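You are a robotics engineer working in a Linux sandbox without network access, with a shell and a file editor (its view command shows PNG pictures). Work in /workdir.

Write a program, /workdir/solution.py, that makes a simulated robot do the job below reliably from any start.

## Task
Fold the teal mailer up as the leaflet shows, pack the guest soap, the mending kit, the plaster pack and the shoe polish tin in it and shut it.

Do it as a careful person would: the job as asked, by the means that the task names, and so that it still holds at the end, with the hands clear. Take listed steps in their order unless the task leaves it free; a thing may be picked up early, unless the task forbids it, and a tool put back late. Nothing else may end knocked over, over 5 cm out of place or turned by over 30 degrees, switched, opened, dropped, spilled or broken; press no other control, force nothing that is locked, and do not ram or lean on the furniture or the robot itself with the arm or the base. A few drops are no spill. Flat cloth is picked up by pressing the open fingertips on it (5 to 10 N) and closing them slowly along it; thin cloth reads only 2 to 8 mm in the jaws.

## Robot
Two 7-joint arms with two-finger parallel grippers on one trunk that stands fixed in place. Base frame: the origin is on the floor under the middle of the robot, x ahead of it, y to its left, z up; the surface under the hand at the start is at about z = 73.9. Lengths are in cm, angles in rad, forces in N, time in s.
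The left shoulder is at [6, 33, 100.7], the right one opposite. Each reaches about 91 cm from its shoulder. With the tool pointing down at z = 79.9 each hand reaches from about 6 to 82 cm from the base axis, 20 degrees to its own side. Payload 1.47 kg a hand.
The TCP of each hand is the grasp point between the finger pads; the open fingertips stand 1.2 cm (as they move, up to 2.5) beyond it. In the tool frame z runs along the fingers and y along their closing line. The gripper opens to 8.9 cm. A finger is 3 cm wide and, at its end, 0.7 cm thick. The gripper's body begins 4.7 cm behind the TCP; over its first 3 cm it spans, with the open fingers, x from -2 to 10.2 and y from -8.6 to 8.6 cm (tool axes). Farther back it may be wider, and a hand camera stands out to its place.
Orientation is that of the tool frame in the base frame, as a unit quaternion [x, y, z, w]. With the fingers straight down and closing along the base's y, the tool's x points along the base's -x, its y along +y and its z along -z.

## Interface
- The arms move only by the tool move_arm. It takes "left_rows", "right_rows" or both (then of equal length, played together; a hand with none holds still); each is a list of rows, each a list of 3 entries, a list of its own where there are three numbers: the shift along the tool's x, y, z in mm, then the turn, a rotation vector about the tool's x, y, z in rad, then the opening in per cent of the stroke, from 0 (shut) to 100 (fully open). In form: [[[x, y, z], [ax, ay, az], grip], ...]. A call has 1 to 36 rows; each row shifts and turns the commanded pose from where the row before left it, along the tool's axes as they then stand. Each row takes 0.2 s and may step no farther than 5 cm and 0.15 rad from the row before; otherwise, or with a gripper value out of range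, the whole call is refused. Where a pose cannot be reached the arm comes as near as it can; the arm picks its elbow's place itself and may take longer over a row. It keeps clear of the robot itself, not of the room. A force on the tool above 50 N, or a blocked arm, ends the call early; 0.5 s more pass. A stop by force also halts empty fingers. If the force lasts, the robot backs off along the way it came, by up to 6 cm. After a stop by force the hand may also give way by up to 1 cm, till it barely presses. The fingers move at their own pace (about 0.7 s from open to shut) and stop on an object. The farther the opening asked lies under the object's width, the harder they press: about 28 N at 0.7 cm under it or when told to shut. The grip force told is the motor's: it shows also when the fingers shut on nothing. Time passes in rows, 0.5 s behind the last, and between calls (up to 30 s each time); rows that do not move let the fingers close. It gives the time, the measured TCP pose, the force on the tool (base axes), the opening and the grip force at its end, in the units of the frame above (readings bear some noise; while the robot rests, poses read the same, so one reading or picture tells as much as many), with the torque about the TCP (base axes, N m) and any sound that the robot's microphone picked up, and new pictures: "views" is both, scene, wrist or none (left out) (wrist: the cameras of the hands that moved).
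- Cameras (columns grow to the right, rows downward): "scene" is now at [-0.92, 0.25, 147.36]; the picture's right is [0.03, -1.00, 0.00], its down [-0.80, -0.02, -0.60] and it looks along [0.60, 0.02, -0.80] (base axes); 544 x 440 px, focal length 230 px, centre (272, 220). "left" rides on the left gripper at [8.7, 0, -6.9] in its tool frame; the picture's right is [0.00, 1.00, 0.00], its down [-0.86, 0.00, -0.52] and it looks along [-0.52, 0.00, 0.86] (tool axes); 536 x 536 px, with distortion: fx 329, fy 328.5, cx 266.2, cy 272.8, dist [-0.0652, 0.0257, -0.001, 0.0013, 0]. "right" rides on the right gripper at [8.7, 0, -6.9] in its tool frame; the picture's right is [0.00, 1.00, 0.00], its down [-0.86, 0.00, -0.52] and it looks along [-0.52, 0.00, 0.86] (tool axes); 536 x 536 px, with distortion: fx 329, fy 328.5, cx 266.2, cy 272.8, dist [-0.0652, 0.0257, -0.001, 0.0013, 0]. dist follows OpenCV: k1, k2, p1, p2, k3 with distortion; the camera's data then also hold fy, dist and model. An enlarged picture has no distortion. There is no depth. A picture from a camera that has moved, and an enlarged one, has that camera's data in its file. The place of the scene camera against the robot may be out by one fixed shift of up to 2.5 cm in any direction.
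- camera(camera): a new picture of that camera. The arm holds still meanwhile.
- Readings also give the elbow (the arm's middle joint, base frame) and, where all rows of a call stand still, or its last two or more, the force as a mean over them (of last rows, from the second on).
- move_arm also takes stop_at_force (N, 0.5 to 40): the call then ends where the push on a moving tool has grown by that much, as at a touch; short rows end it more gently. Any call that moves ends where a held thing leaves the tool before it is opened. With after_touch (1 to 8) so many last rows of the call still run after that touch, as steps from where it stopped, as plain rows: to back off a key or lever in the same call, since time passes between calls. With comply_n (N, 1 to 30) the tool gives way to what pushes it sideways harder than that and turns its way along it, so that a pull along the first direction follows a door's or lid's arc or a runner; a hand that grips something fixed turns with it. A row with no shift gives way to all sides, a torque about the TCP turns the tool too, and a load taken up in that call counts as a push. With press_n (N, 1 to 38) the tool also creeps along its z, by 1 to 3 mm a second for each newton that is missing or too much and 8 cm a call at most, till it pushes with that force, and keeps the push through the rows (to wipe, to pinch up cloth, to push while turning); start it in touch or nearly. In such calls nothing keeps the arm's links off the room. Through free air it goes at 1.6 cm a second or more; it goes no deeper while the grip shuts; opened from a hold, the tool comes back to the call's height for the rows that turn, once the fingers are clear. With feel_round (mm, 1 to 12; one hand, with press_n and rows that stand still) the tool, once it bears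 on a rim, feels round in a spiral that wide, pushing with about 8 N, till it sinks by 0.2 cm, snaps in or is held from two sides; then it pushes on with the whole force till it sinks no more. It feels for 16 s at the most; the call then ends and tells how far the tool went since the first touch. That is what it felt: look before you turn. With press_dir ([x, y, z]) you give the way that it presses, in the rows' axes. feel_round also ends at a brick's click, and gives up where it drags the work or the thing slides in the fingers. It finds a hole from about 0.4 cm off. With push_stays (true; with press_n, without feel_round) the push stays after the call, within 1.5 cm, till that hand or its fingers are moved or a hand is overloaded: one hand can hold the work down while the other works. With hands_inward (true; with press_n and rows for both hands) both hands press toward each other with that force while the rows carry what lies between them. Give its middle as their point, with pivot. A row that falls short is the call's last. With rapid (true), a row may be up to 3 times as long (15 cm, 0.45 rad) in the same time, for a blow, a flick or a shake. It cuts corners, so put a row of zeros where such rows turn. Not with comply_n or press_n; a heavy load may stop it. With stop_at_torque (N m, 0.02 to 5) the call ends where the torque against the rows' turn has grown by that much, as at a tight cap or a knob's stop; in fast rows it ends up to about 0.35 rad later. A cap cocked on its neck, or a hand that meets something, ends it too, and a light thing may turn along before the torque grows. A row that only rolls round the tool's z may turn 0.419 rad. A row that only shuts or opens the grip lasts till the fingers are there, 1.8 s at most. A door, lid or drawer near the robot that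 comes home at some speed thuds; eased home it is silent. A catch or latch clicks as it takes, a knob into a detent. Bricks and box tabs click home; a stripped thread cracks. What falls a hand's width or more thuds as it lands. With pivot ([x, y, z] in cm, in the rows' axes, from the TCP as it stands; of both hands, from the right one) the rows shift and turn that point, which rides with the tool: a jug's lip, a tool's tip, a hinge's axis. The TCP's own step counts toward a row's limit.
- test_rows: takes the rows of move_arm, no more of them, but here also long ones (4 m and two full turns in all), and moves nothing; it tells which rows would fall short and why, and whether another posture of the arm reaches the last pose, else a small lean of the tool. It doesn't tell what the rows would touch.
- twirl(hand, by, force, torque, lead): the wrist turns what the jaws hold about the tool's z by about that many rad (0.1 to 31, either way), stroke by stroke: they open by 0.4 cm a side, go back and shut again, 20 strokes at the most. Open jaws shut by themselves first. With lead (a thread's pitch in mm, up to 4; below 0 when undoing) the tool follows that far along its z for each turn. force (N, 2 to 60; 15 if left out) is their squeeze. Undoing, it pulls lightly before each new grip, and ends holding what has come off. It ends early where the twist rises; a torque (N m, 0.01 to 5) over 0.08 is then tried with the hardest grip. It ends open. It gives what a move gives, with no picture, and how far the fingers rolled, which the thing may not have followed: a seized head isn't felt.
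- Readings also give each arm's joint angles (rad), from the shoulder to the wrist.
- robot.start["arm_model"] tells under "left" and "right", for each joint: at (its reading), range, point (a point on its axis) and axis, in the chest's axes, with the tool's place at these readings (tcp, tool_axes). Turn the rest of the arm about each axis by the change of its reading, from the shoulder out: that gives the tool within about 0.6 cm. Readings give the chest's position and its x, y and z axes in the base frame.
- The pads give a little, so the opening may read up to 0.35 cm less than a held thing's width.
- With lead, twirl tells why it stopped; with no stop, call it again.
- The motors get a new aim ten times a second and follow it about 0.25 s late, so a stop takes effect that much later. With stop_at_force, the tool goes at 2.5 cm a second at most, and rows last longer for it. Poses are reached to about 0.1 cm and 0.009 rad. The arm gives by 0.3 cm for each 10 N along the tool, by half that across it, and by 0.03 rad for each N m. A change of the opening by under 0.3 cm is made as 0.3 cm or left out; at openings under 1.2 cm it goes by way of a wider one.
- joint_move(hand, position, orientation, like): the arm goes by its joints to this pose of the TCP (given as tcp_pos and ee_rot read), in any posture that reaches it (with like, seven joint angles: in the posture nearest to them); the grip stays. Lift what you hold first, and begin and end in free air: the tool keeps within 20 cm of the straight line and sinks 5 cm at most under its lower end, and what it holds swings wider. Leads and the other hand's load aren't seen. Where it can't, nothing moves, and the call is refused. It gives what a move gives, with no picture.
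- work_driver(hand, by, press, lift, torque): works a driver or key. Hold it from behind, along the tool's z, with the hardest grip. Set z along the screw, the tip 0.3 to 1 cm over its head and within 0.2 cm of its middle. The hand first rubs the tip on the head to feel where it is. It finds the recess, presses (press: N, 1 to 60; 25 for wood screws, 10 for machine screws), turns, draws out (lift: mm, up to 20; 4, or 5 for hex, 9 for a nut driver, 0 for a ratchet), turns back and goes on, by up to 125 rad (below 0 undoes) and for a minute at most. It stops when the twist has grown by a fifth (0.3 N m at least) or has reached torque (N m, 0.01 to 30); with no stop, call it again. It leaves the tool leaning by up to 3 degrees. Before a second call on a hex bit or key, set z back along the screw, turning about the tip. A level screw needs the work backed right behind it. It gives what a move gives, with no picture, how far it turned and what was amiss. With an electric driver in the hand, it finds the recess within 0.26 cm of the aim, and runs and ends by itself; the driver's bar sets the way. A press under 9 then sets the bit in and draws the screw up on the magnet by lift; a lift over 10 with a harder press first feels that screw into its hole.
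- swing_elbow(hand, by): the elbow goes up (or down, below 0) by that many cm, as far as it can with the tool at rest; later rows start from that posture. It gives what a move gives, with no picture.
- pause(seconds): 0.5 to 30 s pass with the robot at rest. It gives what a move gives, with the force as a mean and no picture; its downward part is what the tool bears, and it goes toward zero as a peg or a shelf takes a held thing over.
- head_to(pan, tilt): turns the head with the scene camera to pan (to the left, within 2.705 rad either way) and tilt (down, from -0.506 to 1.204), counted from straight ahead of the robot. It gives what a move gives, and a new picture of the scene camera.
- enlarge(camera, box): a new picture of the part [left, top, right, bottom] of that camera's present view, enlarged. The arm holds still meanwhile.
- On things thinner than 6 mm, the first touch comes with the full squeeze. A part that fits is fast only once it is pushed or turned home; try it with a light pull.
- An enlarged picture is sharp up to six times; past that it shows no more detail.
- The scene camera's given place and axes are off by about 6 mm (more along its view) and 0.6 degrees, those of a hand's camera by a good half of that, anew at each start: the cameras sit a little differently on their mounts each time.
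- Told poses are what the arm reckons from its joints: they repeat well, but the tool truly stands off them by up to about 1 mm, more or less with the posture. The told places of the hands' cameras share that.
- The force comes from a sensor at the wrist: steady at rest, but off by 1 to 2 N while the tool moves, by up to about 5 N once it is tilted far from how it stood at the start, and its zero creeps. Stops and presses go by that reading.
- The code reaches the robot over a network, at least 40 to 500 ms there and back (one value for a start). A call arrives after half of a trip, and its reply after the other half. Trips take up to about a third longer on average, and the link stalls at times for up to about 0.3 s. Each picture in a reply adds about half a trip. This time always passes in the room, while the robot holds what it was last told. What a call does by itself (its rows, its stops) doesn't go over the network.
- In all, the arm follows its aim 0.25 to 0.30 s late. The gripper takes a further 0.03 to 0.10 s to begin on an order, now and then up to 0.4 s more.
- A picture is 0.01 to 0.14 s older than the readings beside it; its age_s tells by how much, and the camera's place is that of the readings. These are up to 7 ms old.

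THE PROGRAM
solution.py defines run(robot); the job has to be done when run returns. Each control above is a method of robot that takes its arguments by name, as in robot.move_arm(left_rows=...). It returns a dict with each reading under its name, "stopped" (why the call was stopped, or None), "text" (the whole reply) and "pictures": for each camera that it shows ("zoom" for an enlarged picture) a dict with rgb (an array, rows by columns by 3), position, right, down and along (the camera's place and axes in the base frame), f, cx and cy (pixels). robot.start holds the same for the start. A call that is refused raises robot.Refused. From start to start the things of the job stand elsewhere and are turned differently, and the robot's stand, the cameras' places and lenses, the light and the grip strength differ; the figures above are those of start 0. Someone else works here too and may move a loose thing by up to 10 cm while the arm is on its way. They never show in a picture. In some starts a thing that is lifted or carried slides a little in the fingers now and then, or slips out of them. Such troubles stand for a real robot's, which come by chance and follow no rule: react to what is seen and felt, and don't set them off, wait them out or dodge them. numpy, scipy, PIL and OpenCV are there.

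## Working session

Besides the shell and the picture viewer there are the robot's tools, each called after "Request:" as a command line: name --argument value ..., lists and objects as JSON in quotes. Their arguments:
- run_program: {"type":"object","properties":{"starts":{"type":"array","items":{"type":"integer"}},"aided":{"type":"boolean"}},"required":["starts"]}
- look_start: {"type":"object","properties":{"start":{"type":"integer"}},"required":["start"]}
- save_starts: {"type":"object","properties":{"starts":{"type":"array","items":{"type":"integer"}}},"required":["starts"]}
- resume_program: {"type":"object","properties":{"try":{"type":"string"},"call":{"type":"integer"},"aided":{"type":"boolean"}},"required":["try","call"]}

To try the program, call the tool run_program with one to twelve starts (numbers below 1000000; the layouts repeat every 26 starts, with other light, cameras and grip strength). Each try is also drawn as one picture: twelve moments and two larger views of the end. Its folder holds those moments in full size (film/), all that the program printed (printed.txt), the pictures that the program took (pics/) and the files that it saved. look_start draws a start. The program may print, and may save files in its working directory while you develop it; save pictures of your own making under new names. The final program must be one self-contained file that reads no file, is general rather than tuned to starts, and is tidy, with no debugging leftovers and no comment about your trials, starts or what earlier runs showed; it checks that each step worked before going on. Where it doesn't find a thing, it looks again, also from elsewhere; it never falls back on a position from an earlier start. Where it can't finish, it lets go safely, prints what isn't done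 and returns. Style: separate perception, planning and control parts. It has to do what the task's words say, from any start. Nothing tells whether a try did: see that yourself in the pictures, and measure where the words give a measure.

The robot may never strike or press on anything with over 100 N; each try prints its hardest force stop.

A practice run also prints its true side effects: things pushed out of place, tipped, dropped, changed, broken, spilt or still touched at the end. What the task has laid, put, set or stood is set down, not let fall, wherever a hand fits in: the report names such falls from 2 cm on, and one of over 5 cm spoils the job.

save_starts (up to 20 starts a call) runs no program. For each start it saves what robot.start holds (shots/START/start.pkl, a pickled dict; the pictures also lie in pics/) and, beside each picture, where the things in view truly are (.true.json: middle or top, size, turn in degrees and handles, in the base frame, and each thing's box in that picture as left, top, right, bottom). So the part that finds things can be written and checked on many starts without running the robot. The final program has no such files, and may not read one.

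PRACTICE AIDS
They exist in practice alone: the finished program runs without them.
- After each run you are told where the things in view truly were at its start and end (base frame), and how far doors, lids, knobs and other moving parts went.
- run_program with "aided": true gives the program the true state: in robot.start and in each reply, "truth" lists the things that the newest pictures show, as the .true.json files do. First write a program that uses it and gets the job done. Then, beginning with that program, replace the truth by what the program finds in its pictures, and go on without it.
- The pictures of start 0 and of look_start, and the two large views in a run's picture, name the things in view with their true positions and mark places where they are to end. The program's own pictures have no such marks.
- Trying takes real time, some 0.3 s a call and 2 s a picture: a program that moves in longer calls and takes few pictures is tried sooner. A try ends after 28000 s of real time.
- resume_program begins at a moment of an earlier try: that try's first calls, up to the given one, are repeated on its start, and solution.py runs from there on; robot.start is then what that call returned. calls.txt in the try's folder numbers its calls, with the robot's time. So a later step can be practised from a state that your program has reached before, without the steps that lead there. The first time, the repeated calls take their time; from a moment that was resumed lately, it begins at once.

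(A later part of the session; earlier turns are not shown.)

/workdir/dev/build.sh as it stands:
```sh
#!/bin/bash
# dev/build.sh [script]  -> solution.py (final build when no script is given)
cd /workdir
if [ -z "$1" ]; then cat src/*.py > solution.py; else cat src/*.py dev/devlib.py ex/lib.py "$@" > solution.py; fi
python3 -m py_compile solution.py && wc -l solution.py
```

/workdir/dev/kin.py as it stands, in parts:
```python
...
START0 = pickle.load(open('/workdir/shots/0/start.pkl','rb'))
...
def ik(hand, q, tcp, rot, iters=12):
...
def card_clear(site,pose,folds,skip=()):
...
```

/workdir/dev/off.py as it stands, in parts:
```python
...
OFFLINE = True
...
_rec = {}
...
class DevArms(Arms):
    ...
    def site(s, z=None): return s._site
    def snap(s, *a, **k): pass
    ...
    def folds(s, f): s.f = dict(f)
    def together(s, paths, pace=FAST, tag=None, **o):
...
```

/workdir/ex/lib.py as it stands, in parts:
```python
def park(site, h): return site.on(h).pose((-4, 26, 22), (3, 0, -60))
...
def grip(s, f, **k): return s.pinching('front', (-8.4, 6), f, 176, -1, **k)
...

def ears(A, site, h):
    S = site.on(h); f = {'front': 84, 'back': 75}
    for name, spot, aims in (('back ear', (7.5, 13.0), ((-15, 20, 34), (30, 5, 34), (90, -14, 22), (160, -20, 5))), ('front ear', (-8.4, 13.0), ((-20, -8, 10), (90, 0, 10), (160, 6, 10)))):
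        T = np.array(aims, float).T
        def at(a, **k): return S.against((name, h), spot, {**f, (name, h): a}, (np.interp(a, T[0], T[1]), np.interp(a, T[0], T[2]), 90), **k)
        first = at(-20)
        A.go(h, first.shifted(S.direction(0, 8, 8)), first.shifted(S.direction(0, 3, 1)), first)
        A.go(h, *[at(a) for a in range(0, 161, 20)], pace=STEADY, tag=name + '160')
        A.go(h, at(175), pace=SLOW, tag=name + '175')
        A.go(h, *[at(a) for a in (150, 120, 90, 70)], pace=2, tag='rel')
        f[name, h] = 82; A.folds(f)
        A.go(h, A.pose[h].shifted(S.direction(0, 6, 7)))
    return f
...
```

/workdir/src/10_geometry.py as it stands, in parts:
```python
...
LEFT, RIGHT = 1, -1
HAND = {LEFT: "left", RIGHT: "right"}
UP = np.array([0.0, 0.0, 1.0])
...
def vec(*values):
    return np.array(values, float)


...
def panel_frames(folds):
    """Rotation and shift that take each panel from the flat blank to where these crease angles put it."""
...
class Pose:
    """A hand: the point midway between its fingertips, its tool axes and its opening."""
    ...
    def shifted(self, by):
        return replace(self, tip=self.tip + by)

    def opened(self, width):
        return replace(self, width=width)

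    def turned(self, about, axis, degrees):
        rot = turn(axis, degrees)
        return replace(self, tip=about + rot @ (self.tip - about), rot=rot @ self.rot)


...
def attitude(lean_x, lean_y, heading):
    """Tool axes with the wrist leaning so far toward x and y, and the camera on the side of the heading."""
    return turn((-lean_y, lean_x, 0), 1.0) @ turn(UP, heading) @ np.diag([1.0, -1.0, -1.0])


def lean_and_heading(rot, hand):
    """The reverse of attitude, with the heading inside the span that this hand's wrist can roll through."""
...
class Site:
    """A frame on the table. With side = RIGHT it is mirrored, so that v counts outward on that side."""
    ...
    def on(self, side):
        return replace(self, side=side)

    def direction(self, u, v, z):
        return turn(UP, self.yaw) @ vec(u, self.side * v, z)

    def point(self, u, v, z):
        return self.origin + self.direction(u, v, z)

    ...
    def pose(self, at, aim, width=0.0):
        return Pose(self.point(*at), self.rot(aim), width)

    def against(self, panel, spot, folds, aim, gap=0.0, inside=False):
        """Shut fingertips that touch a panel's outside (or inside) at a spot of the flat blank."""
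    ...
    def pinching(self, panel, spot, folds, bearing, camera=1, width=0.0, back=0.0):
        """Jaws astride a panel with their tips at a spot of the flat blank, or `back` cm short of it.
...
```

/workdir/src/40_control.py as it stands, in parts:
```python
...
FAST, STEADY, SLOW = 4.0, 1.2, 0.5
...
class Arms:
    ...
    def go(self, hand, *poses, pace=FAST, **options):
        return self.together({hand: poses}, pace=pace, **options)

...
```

View /tmp/m.png

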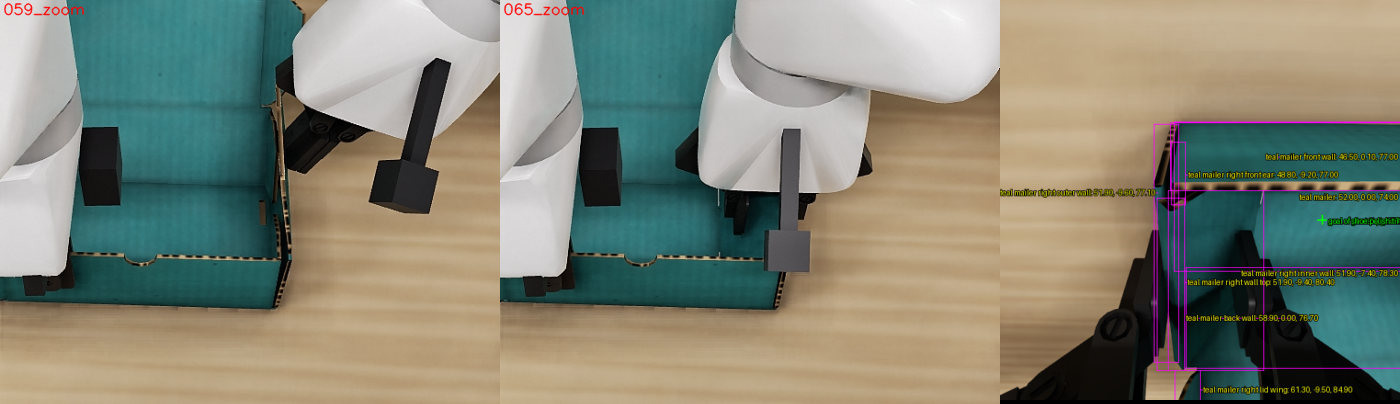

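```bash
cd /workdir
cat > ex/e2.py <<'E'
def run(robot):
    A = DevArms(robot); site = Site(vec(52, 0, 73.9), 0); h = RIGHT; S = site.on(h); f = {'front': 89, 'back': 58}
    def wing(a, **k): return site.pinching(('wing', LEFT), (17.6, 10.4), {'back': a}, 88, -1, **k)
    def jaws(roll, lean, width, lever):
        rot, shift = panel_frames({('outer', h): 90, ('top', h): roll / 2, ('inner', h): roll / 2})['inner', h]
        tool = S.rot((-3, lean, -180)); out = tool[:, 1] * np.sign(tool[:, 1] @ S.direction(0, 1, 0))
        return Pose(site.point(*(rot @ vec(-0.6, h * (16.35 + lever), 0) + shift)) + out * (width / 2), tool, width)
    A.go(LEFT, grip(site, f, width=4), grip(site, f, width=4, back=6), tag='Loff')
    A.go(LEFT, site.pose((0, 22, 16), (5, 20, 60)), wing(58, width=6, back=8), wing(58, width=6), wing(58), tag='Lwing')
    A.go(LEFT, wing(70), wing(80), wing(88), pace=STEADY, tag='b88')
    A.go(h, jaws(145, 2, 3.1, 3.6), jaws(160, 0, 2.2, 3.6), pace=.3, tag='r160')
    A.go(h, jaws(170, 0, 1.6, 3.6), pace=.3, tag='r170')
    A.go(h, jaws(180, 0, 0.97, 3.6), pace=.3, tag='r180')
    A.go(h, A.pose[h].opened(0), tag='sq')
    A.go(h, A.pose[h].opened(3), tag='open')
    A.go(h, A.pose[h].shifted(UP * 6), S.pose((-4, 26, 22), (0, 0, -150)), tag='up')
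    A.go(LEFT, wing(88, width=6), wing(88, width=6, back=8), tag='Loff')
    A.snap(vec(52, 0, 79), 16)
E
dev/build.sh ex/e2.py
```

```text
417 solution.py
```

Request:
resume_program --try "019_start0" --call 44 --aided true

```text
start 0: the program ran to its end; ended at 146 s after 12 calls; force stops 0; side effects: none; picture: runs/020_start0/film.png
truly, at the start (base frame, cm): teal mailer middle [50.1, 3.7, 74.0], turned -86.0 degrees; guest soap middle [52.0, 36.0, 74.8], turned 112.0 degrees; teal mailer inside top [50.5, 3.7, 74.2], turned -86.0 degrees; mending kit middle [61.9, 24.0, 74.7], turned 136.0 degrees; plaster pack middle [44.0, -29.6, 74.7], turned -74.0 degrees; shoe polish tin middle [64.4, -31.6, 74.7], turned -98.0 degrees; teal mailer left inner wall middle [48.8, 23.0, 74.0], turned to 0.0 degrees (shut 90.0, open 0.0); teal mailer left wall top middle [49.0, 19.7, 74.0], turned to 0.0 degrees (shut 90.0, open 0.0); teal mailer left outer wall middle [49.2, 16.3, 74.0], turned to -0.0 degrees (shut 90.0, open 0.0); teal mailer left front ear middle [41.0, 14.7, 74.0], turned to -0.0 degrees (shut 90.0, open 0.0); teal mailer left back ear middle [57.6, 15.9, 74.0], turned to 0.0 degrees (shut 90.0, open 0.0); teal mailer left lid wing middle [66.1, 15.5, 74.0], turned to 0.0 degrees (shut 90.0, open 0.0); teal mailer front wall middle [41.7, 3.1, 74.0], turned to 0.0 degrees (shut 90.0, open 0.0); teal mailer right front ear middle [42.7, -8.5, 74.0], turned to -0.0 degrees (shut 90.0, open 0.0); teal mailer back wall middle [58.6, 4.3, 74.0], turned to -0.0 degrees (shut 90.0, open 0.0); teal mailer right wall top middle [51.3, -12.3, 74.0], turned to 0.0 degrees (shut 90.0, open 0.0)
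truly, at the end (base frame, cm): teal mailer middle [51.2, -0.2, 74.0], turned -89.0 degrees; guest soap middle [52.0, 36.0, 74.8], turned 112.0 degrees; teal mailer inside top [51.6, -0.2, 74.2], turned -89.0 degrees; mending kit middle [61.9, 24.0, 74.7], turned 136.0 degrees; plaster pack middle [44.0, -29.6, 74.7], turned -74.0 degrees; shoe polish tin middle [64.4, -31.6, 74.7], turned -98.0 degrees; teal mailer left lid wing middle [59.8, 10.6, 84.9], turned to -0.4 degrees (shut 90.0, open 0.0); teal mailer left back ear middle [57.3, 11.5, 76.8], turned to -0.6 degrees (shut 90.0, open 0.0); teal mailer left inner wall middle [50.9, 19.1, 74.1], turned to 0.1 degrees (shut 90.0, open 0.0); teal mailer left wall top middle [50.9, 15.8, 74.0], turned to 1.1 degrees (shut 90.0, open 0.0); teal mailer left outer wall middle [51.0, 12.4, 74.0], turned to 0.2 degrees (shut 90.0, open 0.0); teal mailer left front ear middle [44.6, 11.3, 76.8], turned to -9.7 degrees (shut 90.0, open 0.0); teal mailer lid middle [59.9, 0.0, 84.9], turned to 2.3 degrees (shut 90.0, open 0.0); teal mailer tuck flap middle [62.1, 0.0, 92.5], turned to 0.1 degrees (shut 90.0, open 0.0); teal mailer back wall middle [57.6, -0.1, 76.9], turned to 71.9 degrees (shut 90.0, open 0.0); teal mailer right wall top middle [51.5, -13.7, 79.1], turned to 29.5 degrees (shut 90.0, open 0.0)
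truly, parts that move: teal mailer left inner wall turns from 90 (shut) to 0 (open) degrees: 0 at the start, 0 to 0.1 on the way, 0.1 at the end; teal mailer left wall top turns from 90 (shut) to 0 (open) degrees: 0 at the start, 0 to 2.6 on the way, 1.1 at the end; teal mailer left outer wall turns from 90 (shut) to 0 (open) degrees: -0 at the start, -0.5 to 2.7 on the way, 0.2 at the end; teal mailer left front ear turns from 90 (shut) to 0 (open) degrees: -0 at the start, -26.2 to -0 on the way, -9.7 at the end; teal mailer left back ear turns from 90 (shut) to 0 (open) degrees: 0 at the start, -0.7 to 0 on the way, -0.6 at the end; teal mailer left lid wing turns from 90 (shut) to 0 (open) degrees: 0 at the start, -2.6 to 0.4 on the way, -0.4 at the end; teal mailer front wall turns from 90 (shut) to 0 (open) degrees: 0 at the start, 0 to 146.6 on the way, 78.1 at the end; teal mailer right front ear turns from 90 (shut) to 0 (open) degrees: -0 at the start, -26.2 to 172 on the way, 89.2 at the end
Loff t122 lF[0,0,0]w4.00 rF[0,0,3]w3.96 M[51.9,0.1,74.0]y-1t0 B=58 F=78 lFE=-10 rBE=87 rFE=89 rIN=84 rOUT=86 rTOP=44 rW=65
Lwing t129 lF[0,0,2]w0.32 rF[0,0,2]w3.96 M[51.9,-0.1,74.0]y-1t0 B=59 F=78 rBE=87 rFE=89 rIN=82 rOUT=86 rTOP=46 rW=65
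b88 t132 lF[1,2,1]w0.32 rF[0,-1,2]w4.00 M[51.5,-0.3,74.0]y2t0 B=80 F=78 lW=-2 rBE=89 rFE=89 rIN=79 rOUT=89 rTOP=47 rW=64
r160 t134 lF[2,4,0]w0.32 rF[-5,-6,18]w2.24 M[51.6,-0.2,74.0]y2t0 B=80 F=78 lW=-2 rBE=95 rFE=95 rIN=101 rOUT=91 rTOP=53 rW=68
r170 t136 lF[3,3,0]w0.32 rF[-4,-5,21]w1.84 M[51.6,-0.1,74.0]y2t0 B=80 F=78 rBE=93 rFE=93 rIN=108 rOUT=91 rTOP=52 rW=67
r180 t137 lF[3,3,1]w0.32 rF[-4,-5,23]w1.44 M[51.7,-0.1,74.1]y2t0 B=80 F=78 rBE=91 rFE=91 rIN=115 rOUT=90 rTOP=53 rW=64
sq t139 lF[4,3,0]w0.32 rF[-6,-7,24]w1.00 M[51.7,0.0,74.1]y2t0 B=80 F=79 rBE=90 rFE=90 rIN=122 rOUT=90 rTOP=54 rW=60
open t141 lF[0,4,2]w0.32 rF[1,0,18]w3.08 M[51.4,-0.3,74.1]y3t0 B=77 F=78 lW=-3 rBE=89 rFE=89 rIN=104 rOUT=89 rTOP=44 rW=65
up t143 lF[0,2,1]w0.28 rF[0,0,0]w0.00 M[51.3,-0.2,74.0]y1t0 B=81 F=78 LID=7 lFE=-10
Loff t145 lF[0,1,0]w6.04 rF[0,0,0]w0.00 M[51.2,-0.2,74.0]y1t0 B=72 LID=2 lFE=-10 rTOP=30
```

```bash
cd /workdir && cat > dev/search.py <<'E'
import glob, itertools
for f in sorted(glob.glob('/workdir/src/[14]*.py')) + ['/workdir/dev/kin.py']: exec(open(f).read())
SITE=Site(vec(52,0,74),0)
Q0={h:ik(h,np.array(START0['arm_model'][HAND[h]]['at'])*[1,1,1,1,1,1,0],SITE.on(h).pose((0,14,12),(0,0,0)).tcp,SITE.rot((0,0,0)),40)[0] for h in HAND}
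def posture(h,pose):
    q=Q0[h]; a=lean_and_heading(pose.rot,h); p0=SITE.on(h).pose((0,14,12),(0,0,0)).tcp
    for s in np.linspace(0,1,14): q,e,P=ik(h,q,p0+s*(pose.tcp-p0),attitude(*(a*s)),5)
    q,e,P=ik(h,q,pose.tcp,pose.rot); return q,e
def worst(pose,folds,ok):
    return next((d,p,n) for d,p,n in card_clear(SITE,pose,folds) if not ok(p,n))
E
cat > /tmp/s1.py <<'E'
exec(open('/workdir/dev/search.py').read())
ear=('back ear',1)
ok=lambda p,n: (p in('tip','finger') and n in(ear,'back')) or (p in('tip','finger') and n in('table','floor',('outer',1),('top',1),('inner',1)))
for hd in (-150,-120,-90,90,130):
  print('heading',hd)
  for phi in (-10,25,55,90,125,165):
    res=[]
    for lu,lv in itertools.product((-45,-35,-25,-15,0,15),(0,15,30,40,50,58)):
        w=min((worst(SITE.against(ear,(7.6,13.2),f,(lu,lv,hd)),f,ok) for f in ({'front':84,'back':B,ear:phi} for B in ((68,92) if phi<100 else (62,78)))),key=lambda x:x[0])
        res.append((round(min(w[0],1.5),1),-abs(lu)-abs(lv),lu,lv))
    res.sort(reverse=True); print('  ',phi,[(float(r[0]),r[2],r[3]) for r in res[:5]])
E
time python3 /tmp/s1.py
```

```text
heading -150
   -10 [(1.4, 15, 50), (1.2, 0, 50), (0.9, -15, 50), (0.3, 0, 58), (0.3, -25, 50)]
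   25 [(1.5, 0, 50), (1.5, 15, 50), (1.5, -15, 50), (1.2, 15, 58), (1.1, 0, 58)]
   55 [(1.5, -15, 50), (1.5, -25, 40), (1.5, -35, 30), (1.5, -35, 40), (1.4, -35, 15)]
   90 [(1.3, -15, 50), (0.9, -25, 15), (0.9, -15, 40), (0.9, -25, 50), (0.8, -15, 15)]
   125 [(1.5, -15, 0), (1.5, -15, 15), (1.5, -15, 30), (1.5, -15, 40), (1.5, -15, 50)]
   165 [(1.5, -25, 15), (1.5, -25, 30), (1.5, -25, 40), (1.5, -25, 50), (1.4, -15, 15)]
heading -120
   -10 [(1.4, 15, 50), (1.1, 0, 50), (1.1, -15, 50), (1.1, 15, 58), (0.9, 0, 58)]
   25 [(1.5, 0, 50), (1.5, 0, 58), (1.5, 15, 50), (1.5, -15, 50), (1.5, 15, 58)]
   55 [(1.5, 0, 58), (1.5, -15, 50), (1.5, -25, 40), (1.5, 15, 58), (1.4, 0, 50)]
   90 [(1.3, -15, 50), (1.0, -15, 40), (0.8, 0, 58), (0.8, -15, 58), (0.7, -25, 30)]
   125 [(1.5, -15, 0), (1.5, -15, 15), (1.5, -15, 30), (1.3, -15, 40), (1.2, -15, 50)]
   165 [(1.5, -25, 0), (1.5, -25, 15), (1.4, -25, 30), (1.2, -25, 40), (0.9, -25, 50)]
heading -90
   -10 [(1.5, 0, 58), (1.3, 0, 50), (1.2, 15, 58), (1.1, -25, 50), (1.0, 0, 40)]
   25 [(1.5, 0, 58), (1.5, 15, 50), (1.5, -15, 50), (1.5, -25, 40), (1.5, 15, 58)]
   55 [(1.5, 0, 58), (1.5, -15, 50), (1.5, -25, 40), (1.5, -15, 58), (1.5, -25, 50)]
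   90 [(1.5, 0, 58), (0.9, -15, 50), (0.8, -15, 58), (0.7, 0, 50), (0.7, -15, 40)]
   125 [(1.5, -15, 0), (1.5, -15, 15), (1.5, -15, 30), (1.5, -15, 40), (1.5, -15, 50)]
   165 [(1.5, -25, 0), (1.2, -25, 15), (1.0, -35, 0), (1.0, -35, 15), (0.8, -35, 30)]
heading 90
   -10 [(1.2, 15, 40), (1.0, 0, 40), (1.0, -15, 40), (0.6, -25, 40), (0.3, -45, 30)]
   25 [(1.5, 0, 40), (1.5, -15, 40), (1.5, -25, 40), (1.4, 15, 40), (1.3, -35, 30)]
   55 [(1.5, -25, 40), (1.4, -15, 40), (1.1, -25, 30), (1.0, 0, 40), (0.9, -35, 40)]
   90 [(0.7, -15, 40), (0.6, -15, 30), (0.3, 0, 50), (0.2, -15, 0), (0.2, -15, 15)]
   125 [(1.5, -15, 0), (1.5, -15, 15), (1.5, -15, 30), (1.5, -15, 40), (0.6, -25, 15)]
   165 [(1.5, -25, 0), (1.2, -25, 15), (1.0, -35, 0), (1.0, -35, 15), (0.8, -35, 30)]
heading 130
   -10 [(1.2, 15, 50), (0.5, 0, 50), (0.1, 0, 40), (0.1, -45, 15), (-0.0, 15, 40)]
   25 [(1.5, 0, 50), (1.5, -15, 40), (1.5, 15, 50), (1.4, -25, 30), (0.9, -25, 40)]
   55 [(1.5, -15, 40), (1.5, -25, 30), (1.4, 0, 50), (1.3, -15, 30), (1.1, 0, 40)]
   90 [(1.5, -15, 40), (1.2, -15, 30), (1.2, 0, 50), (0.7, -25, 30), (0.7, 15, 50)]
   125 [(1.5, -15, 0), (1.5, -15, 15), (1.5, -15, 30), (1.5, -15, 40), (1.0, -25, 0)]
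   165 [(1.5, -25, 0), (1.0, -25, 15), (1.0, -25, 40), (0.7, -15, 0), (0.6, -25, 30)]
real	0m16.455s
user	0m16.486s
sys	0m0.072s
```

```bash
cd /workdir && python3 - <<'E'
s=open('ex/lib.py').read()
s=s[:s.index('def ears(')]+'''def ears(A, site, h, f):
    S = site.on(h)
    for name, spot, aims in (('back ear', (7.3, 13.2), ((-15, -8, 50), (55, -15, 50), (165, -22, 40))), ('front ear', (-8.0, 13.2), ((-25, -8, 42), (90, 0, 42), (165, 12, 36)))):
        T = np.array(aims, float).T
        def at(a, **k): return S.against((name, h), spot, {**f, (name, h): a, 'back': np.interp(a, (0, 40, 90, 165), (70, 82, 76, 68))}, (np.interp(a, T[0], T[1]), np.interp(a, T[0], T[2]), -92), **k)
        first = at(-10, gap=1.3)
        A.go(h, first.shifted(S.direction(0, 8, 8)), first.shifted(S.direction(0, 4, 1)), first)
        A.go(h, *[at(a) for a in (*range(-10, 171, 15), 176)], pace=STEADY, tag=name + '176')
        A.go(h, *[at(a) for a in (150, 120, 90, 70)], pace=2, tag='rel')
        f[name, h] = 88; A.folds(f)
        A.go(h, A.pose[h].shifted(S.direction(0, 6, 5)))
def flap(f, h, outer, roll): return {**f, ('outer', h): outer, ('top', h): roll / 2, ('inner', h): roll / 2}
def flap_push(site, h, f, outer, roll, lean): return site.on(h).against(('inner', h), (-0.8, 20.4), flap(f, h, outer, roll), (-4, lean, -180))
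def lift_flap(A, site, h, f):
    S = site.on(h); hold = A.pose[-h]
    rolled = hold.turned(S.point(0, -9.6, 0), site.direction(h, 0, 0), 7)
    under = S.pose((-0.8, 21.4, 0.8), (-4, 38, -180))
    A.together({h: [under.shifted(S.direction(0, 4, 6)), under.shifted(S.direction(0, 3, 0))], -h: [rolled]}, tag='rolled')
    A.folds(flap(f, h, 16, 0))
    A.go(h, under, flap_push(site, h, f, 12, 0, 38), pace=STEADY)
    A.together({h: [flap_push(site, h, f, 25, 4, 38)], -h: [hold]}, pace=SLOW)
def raise_flap(A, site, h, f):
    A.go(h, *[flap_push(site, h, f, a, 8, np.interp(a, (25, 90), (38, 25))) for a in (35, 45, 55, 65, 75, 85, 90)], pace=STEADY, tag='up')
def roll_flap(A, site, h, f):
    S = site.on(h)
    def jaws(roll, lean, width, lever):
        rot, shift = panel_frames(flap(f, h, 90, roll))['inner', h]
        tool = S.rot((-4, lean, -180)); out = tool[:, 1] * np.sign(tool[:, 1] @ S.direction(0, 1, 0))
        p = Pose(site.point(*(rot @ vec(-0.8, h * (16.35 + lever), 0) + shift)) + out * (width / 2 + 0.65 * (roll < 90 - lean)), tool, width)
        if OFFLINE: _rec[id(p)] = (p, flap(f, h, 90, roll), ('inner', h), site, 'pinching')
        return p
    A.go(h, flap_push(site, h, f, 90, 25, 18), jaws(45, 12, 1.5, 4), jaws(65, 10, 4, 3.6), jaws(85, 10, 6, 3.2), jaws(100, 10, 6, 2.8), pace=SLOW, tag='r100')
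    A.go(h, jaws(115, 8, 4.5, 2.5), jaws(130, 5, 3.1, 2.4), pace=SLOW, tag='r130')
    A.go(h, jaws(145, 2, 2.4, 2.4), jaws(160, 0, 1.9, 2.6), pace=.3, tag='r160')
    A.go(h, jaws(170, 0, 1.4, 2.8), jaws(180, 0, 0.97, 2.9), pace=.3, tag='r180')
    A.go(h, A.pose[h].opened(0), tag='sq')
    A.go(h, A.pose[h].shifted(-UP * 0.7), pace=.2, tag='d1')
    A.go(h, A.pose[h].shifted(-UP * 0.7), pace=.2, tag='d2')
    A.go(h, A.pose[h].shifted(-UP * 0.7), pace=.2, tag='d3')
    A.go(h, A.pose[h].shifted(UP * 1.5), pace=.4)
    A.go(h, A.pose[h].opened(2.5), tag='open')
def front_grip(s, h, f, **k): return s.on(h).pinching('front', (-8.4, 6), f, 176, -1, **k)
def lid_grip(s, h, f, **k): return s.on(h).pinching('lid', (20.2, 5.6), f, 48, -1, **k)
'''
open('ex/lib.py','w').write(s)
E
cat > ex/e2.py <<'E'
def run(robot):
    A = DevArms(robot); site = Site(vec(52, 0, 74 if OFFLINE else 73.9), 0); f = {'front': 84, 'back': 70}; A.folds(f)
    if OFFLINE: A.together({LEFT: [park(site, LEFT), front_grip(site, LEFT, f, back=9)], RIGHT: [park(site, RIGHT)]})
    A.pose[LEFT] = A.pose[LEFT].opened(0)
    A.go(LEFT, front_grip(site, LEFT, f))
    ears(A, site, RIGHT, f)
    f['front'] = 80; f['back'] = 70
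    A.go(LEFT, front_grip(site, LEFT, f), front_grip(site, LEFT, f, width=3), front_grip(site, LEFT, f, width=3, back=6), site.pose((-4, 24, 12), (0, 20, 0)))
    A.go(RIGHT, site.on(RIGHT).pose((-8, 18, 12), (0, 10, 0)), front_grip(site, RIGHT, f, width=4, back=6), front_grip(site, RIGHT, f, width=4), front_grip(site, RIGHT, f), tag='Rfront')
    f['front'] = 84; A.go(RIGHT, front_grip(site, RIGHT, f))
    ears(A, site, LEFT, f)
    f['front'] = 88; A.go(RIGHT, front_grip(site, RIGHT, f))
    lift_flap(A, site, LEFT, f); raise_flap(A, site, LEFT, f)
    A.go(LEFT, *[flap_push(site, LEFT, f, a, 4, 25) for a in (70, 50, 30)], pace=2, tag='flaprel'); f['outer', LEFT] = 44; A.folds(f)
    A.go(LEFT, site.pose((2, 24, 22), (0, 30, -120)), lid_grip(site, LEFT, f, width=7, back=9), lid_grip(site, LEFT, f, width=7), lid_grip(site, LEFT, f), tag='Llid')
    A.go(LEFT, lid_grip(site, LEFT, {**f, 'back': 80}), lid_grip(site, LEFT, {**f, 'back': 90}), pace=STEADY, tag='b90'); f['back'] = 90
    A.go(LEFT, A.pose[LEFT].shifted(-UP * .45), pace=.2, tag='press'); f['front'] = 81
    A.go(RIGHT, front_grip(site, RIGHT, f), front_grip(site, RIGHT, f, width=3), front_grip(site, RIGHT, f, width=3, back=6), site.on(RIGHT).pose((-7, 22, 12), (0, 10, 0)), tag='Roff')
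    lift_flap(A, site, RIGHT, f); raise_flap(A, site, RIGHT, f); roll_flap(A, site, RIGHT, f)
    A.snap(vec(52, -4, 79), 16)
E
python3 dev/off.py ex/e2.py 52 | sed -E 's/[lr].(tip|finger)\/(front|tuck|lid|wingL):-?0.[0-9]@[0-9]+//g' | cut -c1-170 | grep -E '\[|hh|/'; dev/build.sh ex/e2.py
```

```text
-         r.tip/table:-0.6@2 r.finger/table:0.4@2 r.finger/back earR:0.4@2
back ear176 r[ J7:0.10] hh5.6:conn/cam r.tip/table:-0.1@0 r.finger/back earR:-0.1@1 r.tip/back:0.2@13 r.tip/outerR:0.4@2
rel      r[ J7:0.12] hh6.0:conn/cam 
-        r[ J7:0.26] 
front ear176 hh3.9:conn/cam r.finger/front earR:0.0@0   r.link/back earR:0.4@12 r.link/front:0.6@13 r.link/front earR:0.6@13
rel      hh5.6:conn/cam r.finger/front earR:0.3@0 r.link/back earR:0.5@0
-         l.tip/table:-0.6@2 l.finger/table:0.4@2 l.finger/back earL:0.4@2
back ear176 l[ J7:0.09 SING0.35] hh5.6:cam/conn l.tip/table:-0.1@0 l.finger/back earL:-0.1@1 l.tip/back:0.2@13 l.tip/outerL:0.4@2
rel      l[ J7:0.11] hh6.0:cam/conn 
-        l[ J7:0.26] 
front ear176 hh3.9:cam/conn l.finger/front earL:0.0@0   l.link/back earL:0.4@12 l.link/front:0.6@13 l.link/front earL:0.6@13
rel      hh5.6:cam/conn l.finger/front earL:0.3@0 l.link/back earL:0.5@0
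rolled   l[ J7:0.02]  
-        l[ J7:0.08] l.finger/innerL:-0.1@1   l.tip/innerL:0.5@0
-        l[ J7:0.14]   l.finger/innerL:-0.1@0
up       l[ J7:0.16]   l.finger/innerL:-0.1@0
flaprel  l[ J7:0.21]   l.finger/innerL:-0.1@2
Llid     l[str58.3 J7:0.28]      l.link/tuck:0.0@3
b90            l.link/tuck:0.0@0
press          l.link/tuck:0.1@0
Roff           l.link/tuck:0.1@0
rolled   r[ J7:0.01 JUMP0.8]      
-        r[ J7:0.09]      
-        r[ J7:0.14]      
up       r[ J7:0.16]     r.finger/innerR:-0.1@0 
r100           l.link/tuck:0.1@0
r130           l.link/tuck:0.1@0
r160           l.link/tuck:0.1@0
r180           r.finger/outerR:-0.1@0
sq            r.finger/topR:-0.1@0 r.finger/outerR:-0.1@0
d1            r.finger/topR:-0.1@0 r.finger/innerR:-0.1@0
d2            r.finger/innerR:-0.1@0 r.finger/outerR:-0.1@0
d3            r.finger/innerR:-0.1@0 r.finger/outerR:-0.1@0
-             r.finger/innerR:-0.1@0 r.finger/outerR:-0.1@0
open           l.link/tuck:0.1@0
425 solution.py
```

```bash
cd /workdir && sed -i "s/(7.3, 13.2)/(7.6, 13.2)/; s/np.interp(a, T\[0\], T\[2\]), -92)/np.interp(a, T[0], T[2]), -82)/; s/first = at(-10, gap=1.3)/first = at(-10, gap=1.3).shifted(UP * 0.8)/" ex/lib.py && dev/build.sh ex/e2.py
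```

```text
425 solution.py
```

Request:
resume_program --try "019_start0" --call 24 --aided true

```text
start 0: the program ran to its end; ended at 191 s after 46 calls; force stops 0; side effects: guest mailer lid is still touched; guest mailer flap is still touched; guest mailer left dust is still touched; guest mailer right inner is still touched; picture: runs/021_start0/film.png
truly, at the start (base frame, cm): teal mailer middle [50.1, 3.7, 74.0], turned -86.0 degrees; guest soap middle [52.0, 36.0, 74.8], turned 112.0 degrees; teal mailer inside top [50.5, 3.7, 74.2], turned -86.0 degrees; mending kit middle [61.9, 24.0, 74.7], turned 136.0 degrees; plaster pack middle [44.0, -29.6, 74.7], turned -74.0 degrees; shoe polish tin middle [64.4, -31.6, 74.7], turned -98.0 degrees; teal mailer left inner wall middle [48.8, 23.0, 74.0], turned to 0.0 degrees (shut 90.0, open 0.0); teal mailer left wall top middle [49.0, 19.7, 74.0], turned to 0.0 degrees (shut 90.0, open 0.0); teal mailer left outer wall middle [49.2, 16.3, 74.0], turned to -0.0 degrees (shut 90.0, open 0.0); teal mailer left front ear middle [41.0, 14.7, 74.0], turned to -0.0 degrees (shut 90.0, open 0.0); teal mailer left back ear middle [57.6, 15.9, 74.0], turned to 0.0 degrees (shut 90.0, open 0.0); teal mailer left lid wing middle [66.1, 15.5, 74.0], turned to 0.0 degrees (shut 90.0, open 0.0); teal mailer front wall middle [41.7, 3.1, 74.0], turned to 0.0 degrees (shut 90.0, open 0.0); teal mailer right front ear middle [42.7, -8.5, 74.0], turned to -0.0 degrees (shut 90.0, open 0.0); teal mailer back wall middle [58.6, 4.3, 74.0], turned to -0.0 degrees (shut 90.0, open 0.0); teal mailer right wall top middle [51.3, -12.3, 74.0], turned to 0.0 degrees (shut 90.0, open 0.0)
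truly, at the end (base frame, cm): teal mailer middle [52.0, 0.1, 74.0], turned -90.0 degrees; guest soap middle [52.0, 36.0, 74.8], turned 112.0 degrees; teal mailer inside top [52.4, 0.1, 74.2], turned -90.0 degrees; mending kit middle [61.9, 24.0, 74.7], turned 136.0 degrees; plaster pack middle [44.0, -29.6, 74.7], turned -74.0 degrees; shoe polish tin middle [64.4, -31.6, 74.7], turned -98.0 degrees; teal mailer right wall top middle [52.0, -9.2, 80.3], turned to 62.0 degrees (shut 90.0, open 0.0); teal mailer right inner wall middle [52.0, -8.3, 77.5], turned to 105.1 degrees (shut 90.0, open 0.0); teal mailer right outer wall middle [52.0, -9.5, 77.1], turned to 89.3 degrees (shut 90.0, open 0.0); teal mailer right front ear middle [48.5, -9.2, 77.3], turned to 89.3 degrees (shut 90.0, open 0.0); teal mailer right back ear middle [55.1, -9.2, 77.0], turned to 89.4 degrees (shut 90.0, open 0.0); teal mailer left lid wing middle [57.5, 10.8, 85.4], turned to 0.0 degrees (shut 90.0, open 0.0); teal mailer tuck flap middle [57.4, 0.1, 93.3], turned to -0.1 degrees (shut 90.0, open 0.0); teal mailer lid middle [57.5, 0.1, 85.4], turned to 1.8 degrees (shut 90.0, open 0.0); teal mailer right lid wing middle [57.5, -10.6, 85.4], turned to -0.4 degrees (shut 90.0, open 0.0); teal mailer front wall middle [46.1, 0.1, 77.0], turned to 81.2 degrees (shut 90.0, open 0.0)
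truly, parts that move: teal mailer left inner wall turns from 90 (shut) to 0 (open) degrees: 0 at the start, 0 to 7.2 on the way, 1.3 at the end; teal mailer left wall top turns from 90 (shut) to 0 (open) degrees: 0 at the start, 0 to 8.1 on the way, 1.3 at the end; teal mailer left outer wall turns from 90 (shut) to 0 (open) degrees: -0 at the start, -0.5 to 88.4 on the way, 38.9 at the end; teal mailer left front ear turns from 90 (shut) to 0 (open) degrees: -0 at the start, -26.2 to 172 on the way, 89.8 at the end; teal mailer left back ear turns from 90 (shut) to 0 (open) degrees: 0 at the start, -0.7 to 162.7 on the way, 83 at the end; teal mailer left lid wing turns from 90 (shut) to 0 (open) degrees: 0 at the start, 0 to 0 on the way, 0 at the end; teal mailer front wall turns from 90 (shut) to 0 (open) degrees: 0 at the start, 0 to 146.6 on the way, 81.2 at the end; teal mailer right front ear turns from 90 (shut) to 0 (open) degrees: -0 at the start, -26.2 to 171.2 on the way, 89.3 at the end
 B=60 F=84 lFE=-10 rBE=86 rFE=171
rel t89 lF[0,1,0]w0.28 rF[0,0,1]w0.00 M[52.0,0.0,74.1]y0t0 F=84 lFE=-10 rBE=86 rFE=88
Rfront t104 lF[0,1,0]w0.00 rF[0,0,1]w0.28 M[52.0,0.0,74.1]y0t1 B=60 F=80 lFE=-10 rBE=86 rFE=88
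back ear176 t114 lF[-1,1,1]w0.00 rF[2,0,0]w0.32 M[52.2,0.0,74.1]y-1t1 B=60 F=83 lBE=163 lFE=-10 rBE=86 rFE=88
rel t116 lF[0,1,0]w0.00 rF[0,0,1]w0.28 M[52.1,0.0,74.1]y0t1 F=84 lBE=83 lFE=-10 rBE=86 rFE=88
front ear176 t125 lF[2,3,0]w0.00 rF[-2,-2,0]w0.32 M[51.9,0.1,74.0]y0t0 B=60 F=84 lBE=83 lFE=172 rBE=86 rFE=88
rel t127 lF[0,1,0]w0.00 rF[0,0,1]w0.28 M[52.1,0.0,74.1]y0t1 F=84 lBE=83 lFE=90 rBE=86 rFE=88
rolled t133 lF[0,1,0]w0.00 rF[0,0,1]w0.28 M[52.1,0.0,75.3]y0t7 B=60 F=87 rBE=85 rFE=88 rOUT=7
up t141 lF[0,1,0]w0.00 rF[0,-1,0]w0.28 M[52.0,0.1,74.0]y0t0 F=88 lBE=89 lFE=90 lIN=6 lOUT=88 lTOP=7 rBE=85 rFE=88
flaprel t143 lF[0,1,0]w0.00 rF[0,0,1]w0.28 M[52.0,0.1,74.1]y0t0 F=88 lBE=83 lFE=90 lOUT=41 rBE=85 rFE=88
Llid t149 lF[-1,-1,0]w0.28 rF[1,2,1]w0.28 M[52.0,0.1,74.1]y0t0 B=71 F=88 lBE=83 rBE=85 rFE=88
b90 t151 lF[1,0,0]w0.28 rF[-1,1,0]w0.32 M[51.9,0.1,74.1]y0t0 B=88 F=89 LID=2 rBE=85 rFE=88
press t152 lF[0,0,6]w0.28 rF[-1,1,0]w0.28 M[51.9,0.1,74.0]y0t0 B=88 F=88 LID=2 rBE=85 rFE=88
Roff t157 lF[1,-1,5]w0.32 rF[0,0,1]w0.00 M[52.0,0.1,74.0]y0t0 B=88 LID=2 lBE=83 lFE=90 lOUT=39
rolled t165 lF[1,1,7]w0.32 rF[0,0,1]w0.00 M[51.9,0.3,75.1]y0t7 B=88 LID=3 lBE=83
up t172 lF[1,0,5]w0.32 rF[0,-1,0]w0.00 M[52.0,0.2,74.0]y0t0 LID=2 lBE=83 rBE=89 rFE=89 rIN=6 rOUT=87 rTOP=7
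r100 t175 lF[0,1,6]w0.32 rF[0,1,4]w6.00 M[52.0,0.2,74.0]y0t0 F=78 LID=2 rBE=89 rFE=88 rIN=20 rOUT=86 rTOP=78
r130 t177 lF[0,-1,6]w0.28 rF[1,0,4]w3.16 M[52.0,0.1,74.0]y0t0 F=79 LID=2 rBE=89 rFE=89 rIN=52 rOUT=87 rTOP=72
r160 t179 lF[1,-1,6]w0.28 rF[0,-1,7]w2.00 M[52.0,0.1,74.0]y0t0 F=79 LID=2 rBE=89 rFE=91 rIN=87 rOUT=89 rTOP=68
r180 t180 lF[1,-1,5]w0.28 rF[-2,-1,13]w1.24 M[52.0,0.1,74.0]y0t0 F=79 LID=2 rBE=90 rFE=90 rIN=108 rOUT=90 rTOP=65
sq t181 lF[0,-1,5]w0.28 rF[-3,-4,14]w0.92 M[52.0,0.1,74.0]y0t0 F=80 LID=2 rBE=90 rFE=90 rIN=117 rOUT=90 rTOP=63
d1 t183 lF[1,-1,5]w0.32 rF[-7,-9,28]w0.92 M[52.0,0.1,74.0]y0t0 F=81 LID=2 rBE=90 rFE=90 rIN=117 rOUT=90 rTOP=62
d2 t185 lF[1,0,5]w0.32 rF[-11,-13,40]w0.92 M[52.0,0.1,74.0]y0t0 F=81 LID=2 rBE=90 rFE=90 rIN=117 rOUT=90 rTOP=63
d3 t186 lF[1,0,5]w0.32 rF[-9,-12,41]w0.92 M[52.0,0.1,74.0]y0t0 F=81 LID=2 rBE=90 rFE=90 rIN=116 rOUT=90 rTOP=64
open t190 lF[0,0,6]w0.28 rF[1,1,2]w2.52 M[52.0,0.1,74.0]y0t0 F=81 LID=2 rBE=89 rFE=89 rIN=105 rOUT=89 rTOP=62
```

```bash
cd /workdir && ls . src dev ex runs && wc -l src/* dev/*.py ex/*
```

```text
.:
__pycache__
dev
ex
pics
runs
shots
solution.py
src
start0

dev:
base0.py
build.sh
devlib.py
kin.py
mont.py
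off.py
rect.py
search.py

ex:
e1.py
e2.py
k.py
lib.py

runs:
003_start0
004_start0
005_start0
006_start0
007_start0
008_start0
009_start0
010_start0
011_start0
012_start0
013_start0
014_start0
015_start0
016_start0
017_start0
018_start0
019_start0
020_start0
021_start0

src:
10_geometry.py
40_control.py
  184 src/10_geometry.py
   95 src/40_control.py
   75 dev/base0.py
   47 dev/devlib.py
  116 dev/kin.py
   12 dev/mont.py
   47 dev/off.py
    9 dev/rect.py
   10 dev/search.py
   15 ex/e1.py
   20 ex/e2.py
   13 ex/k.py
   79 ex/lib.py
  722 total
```

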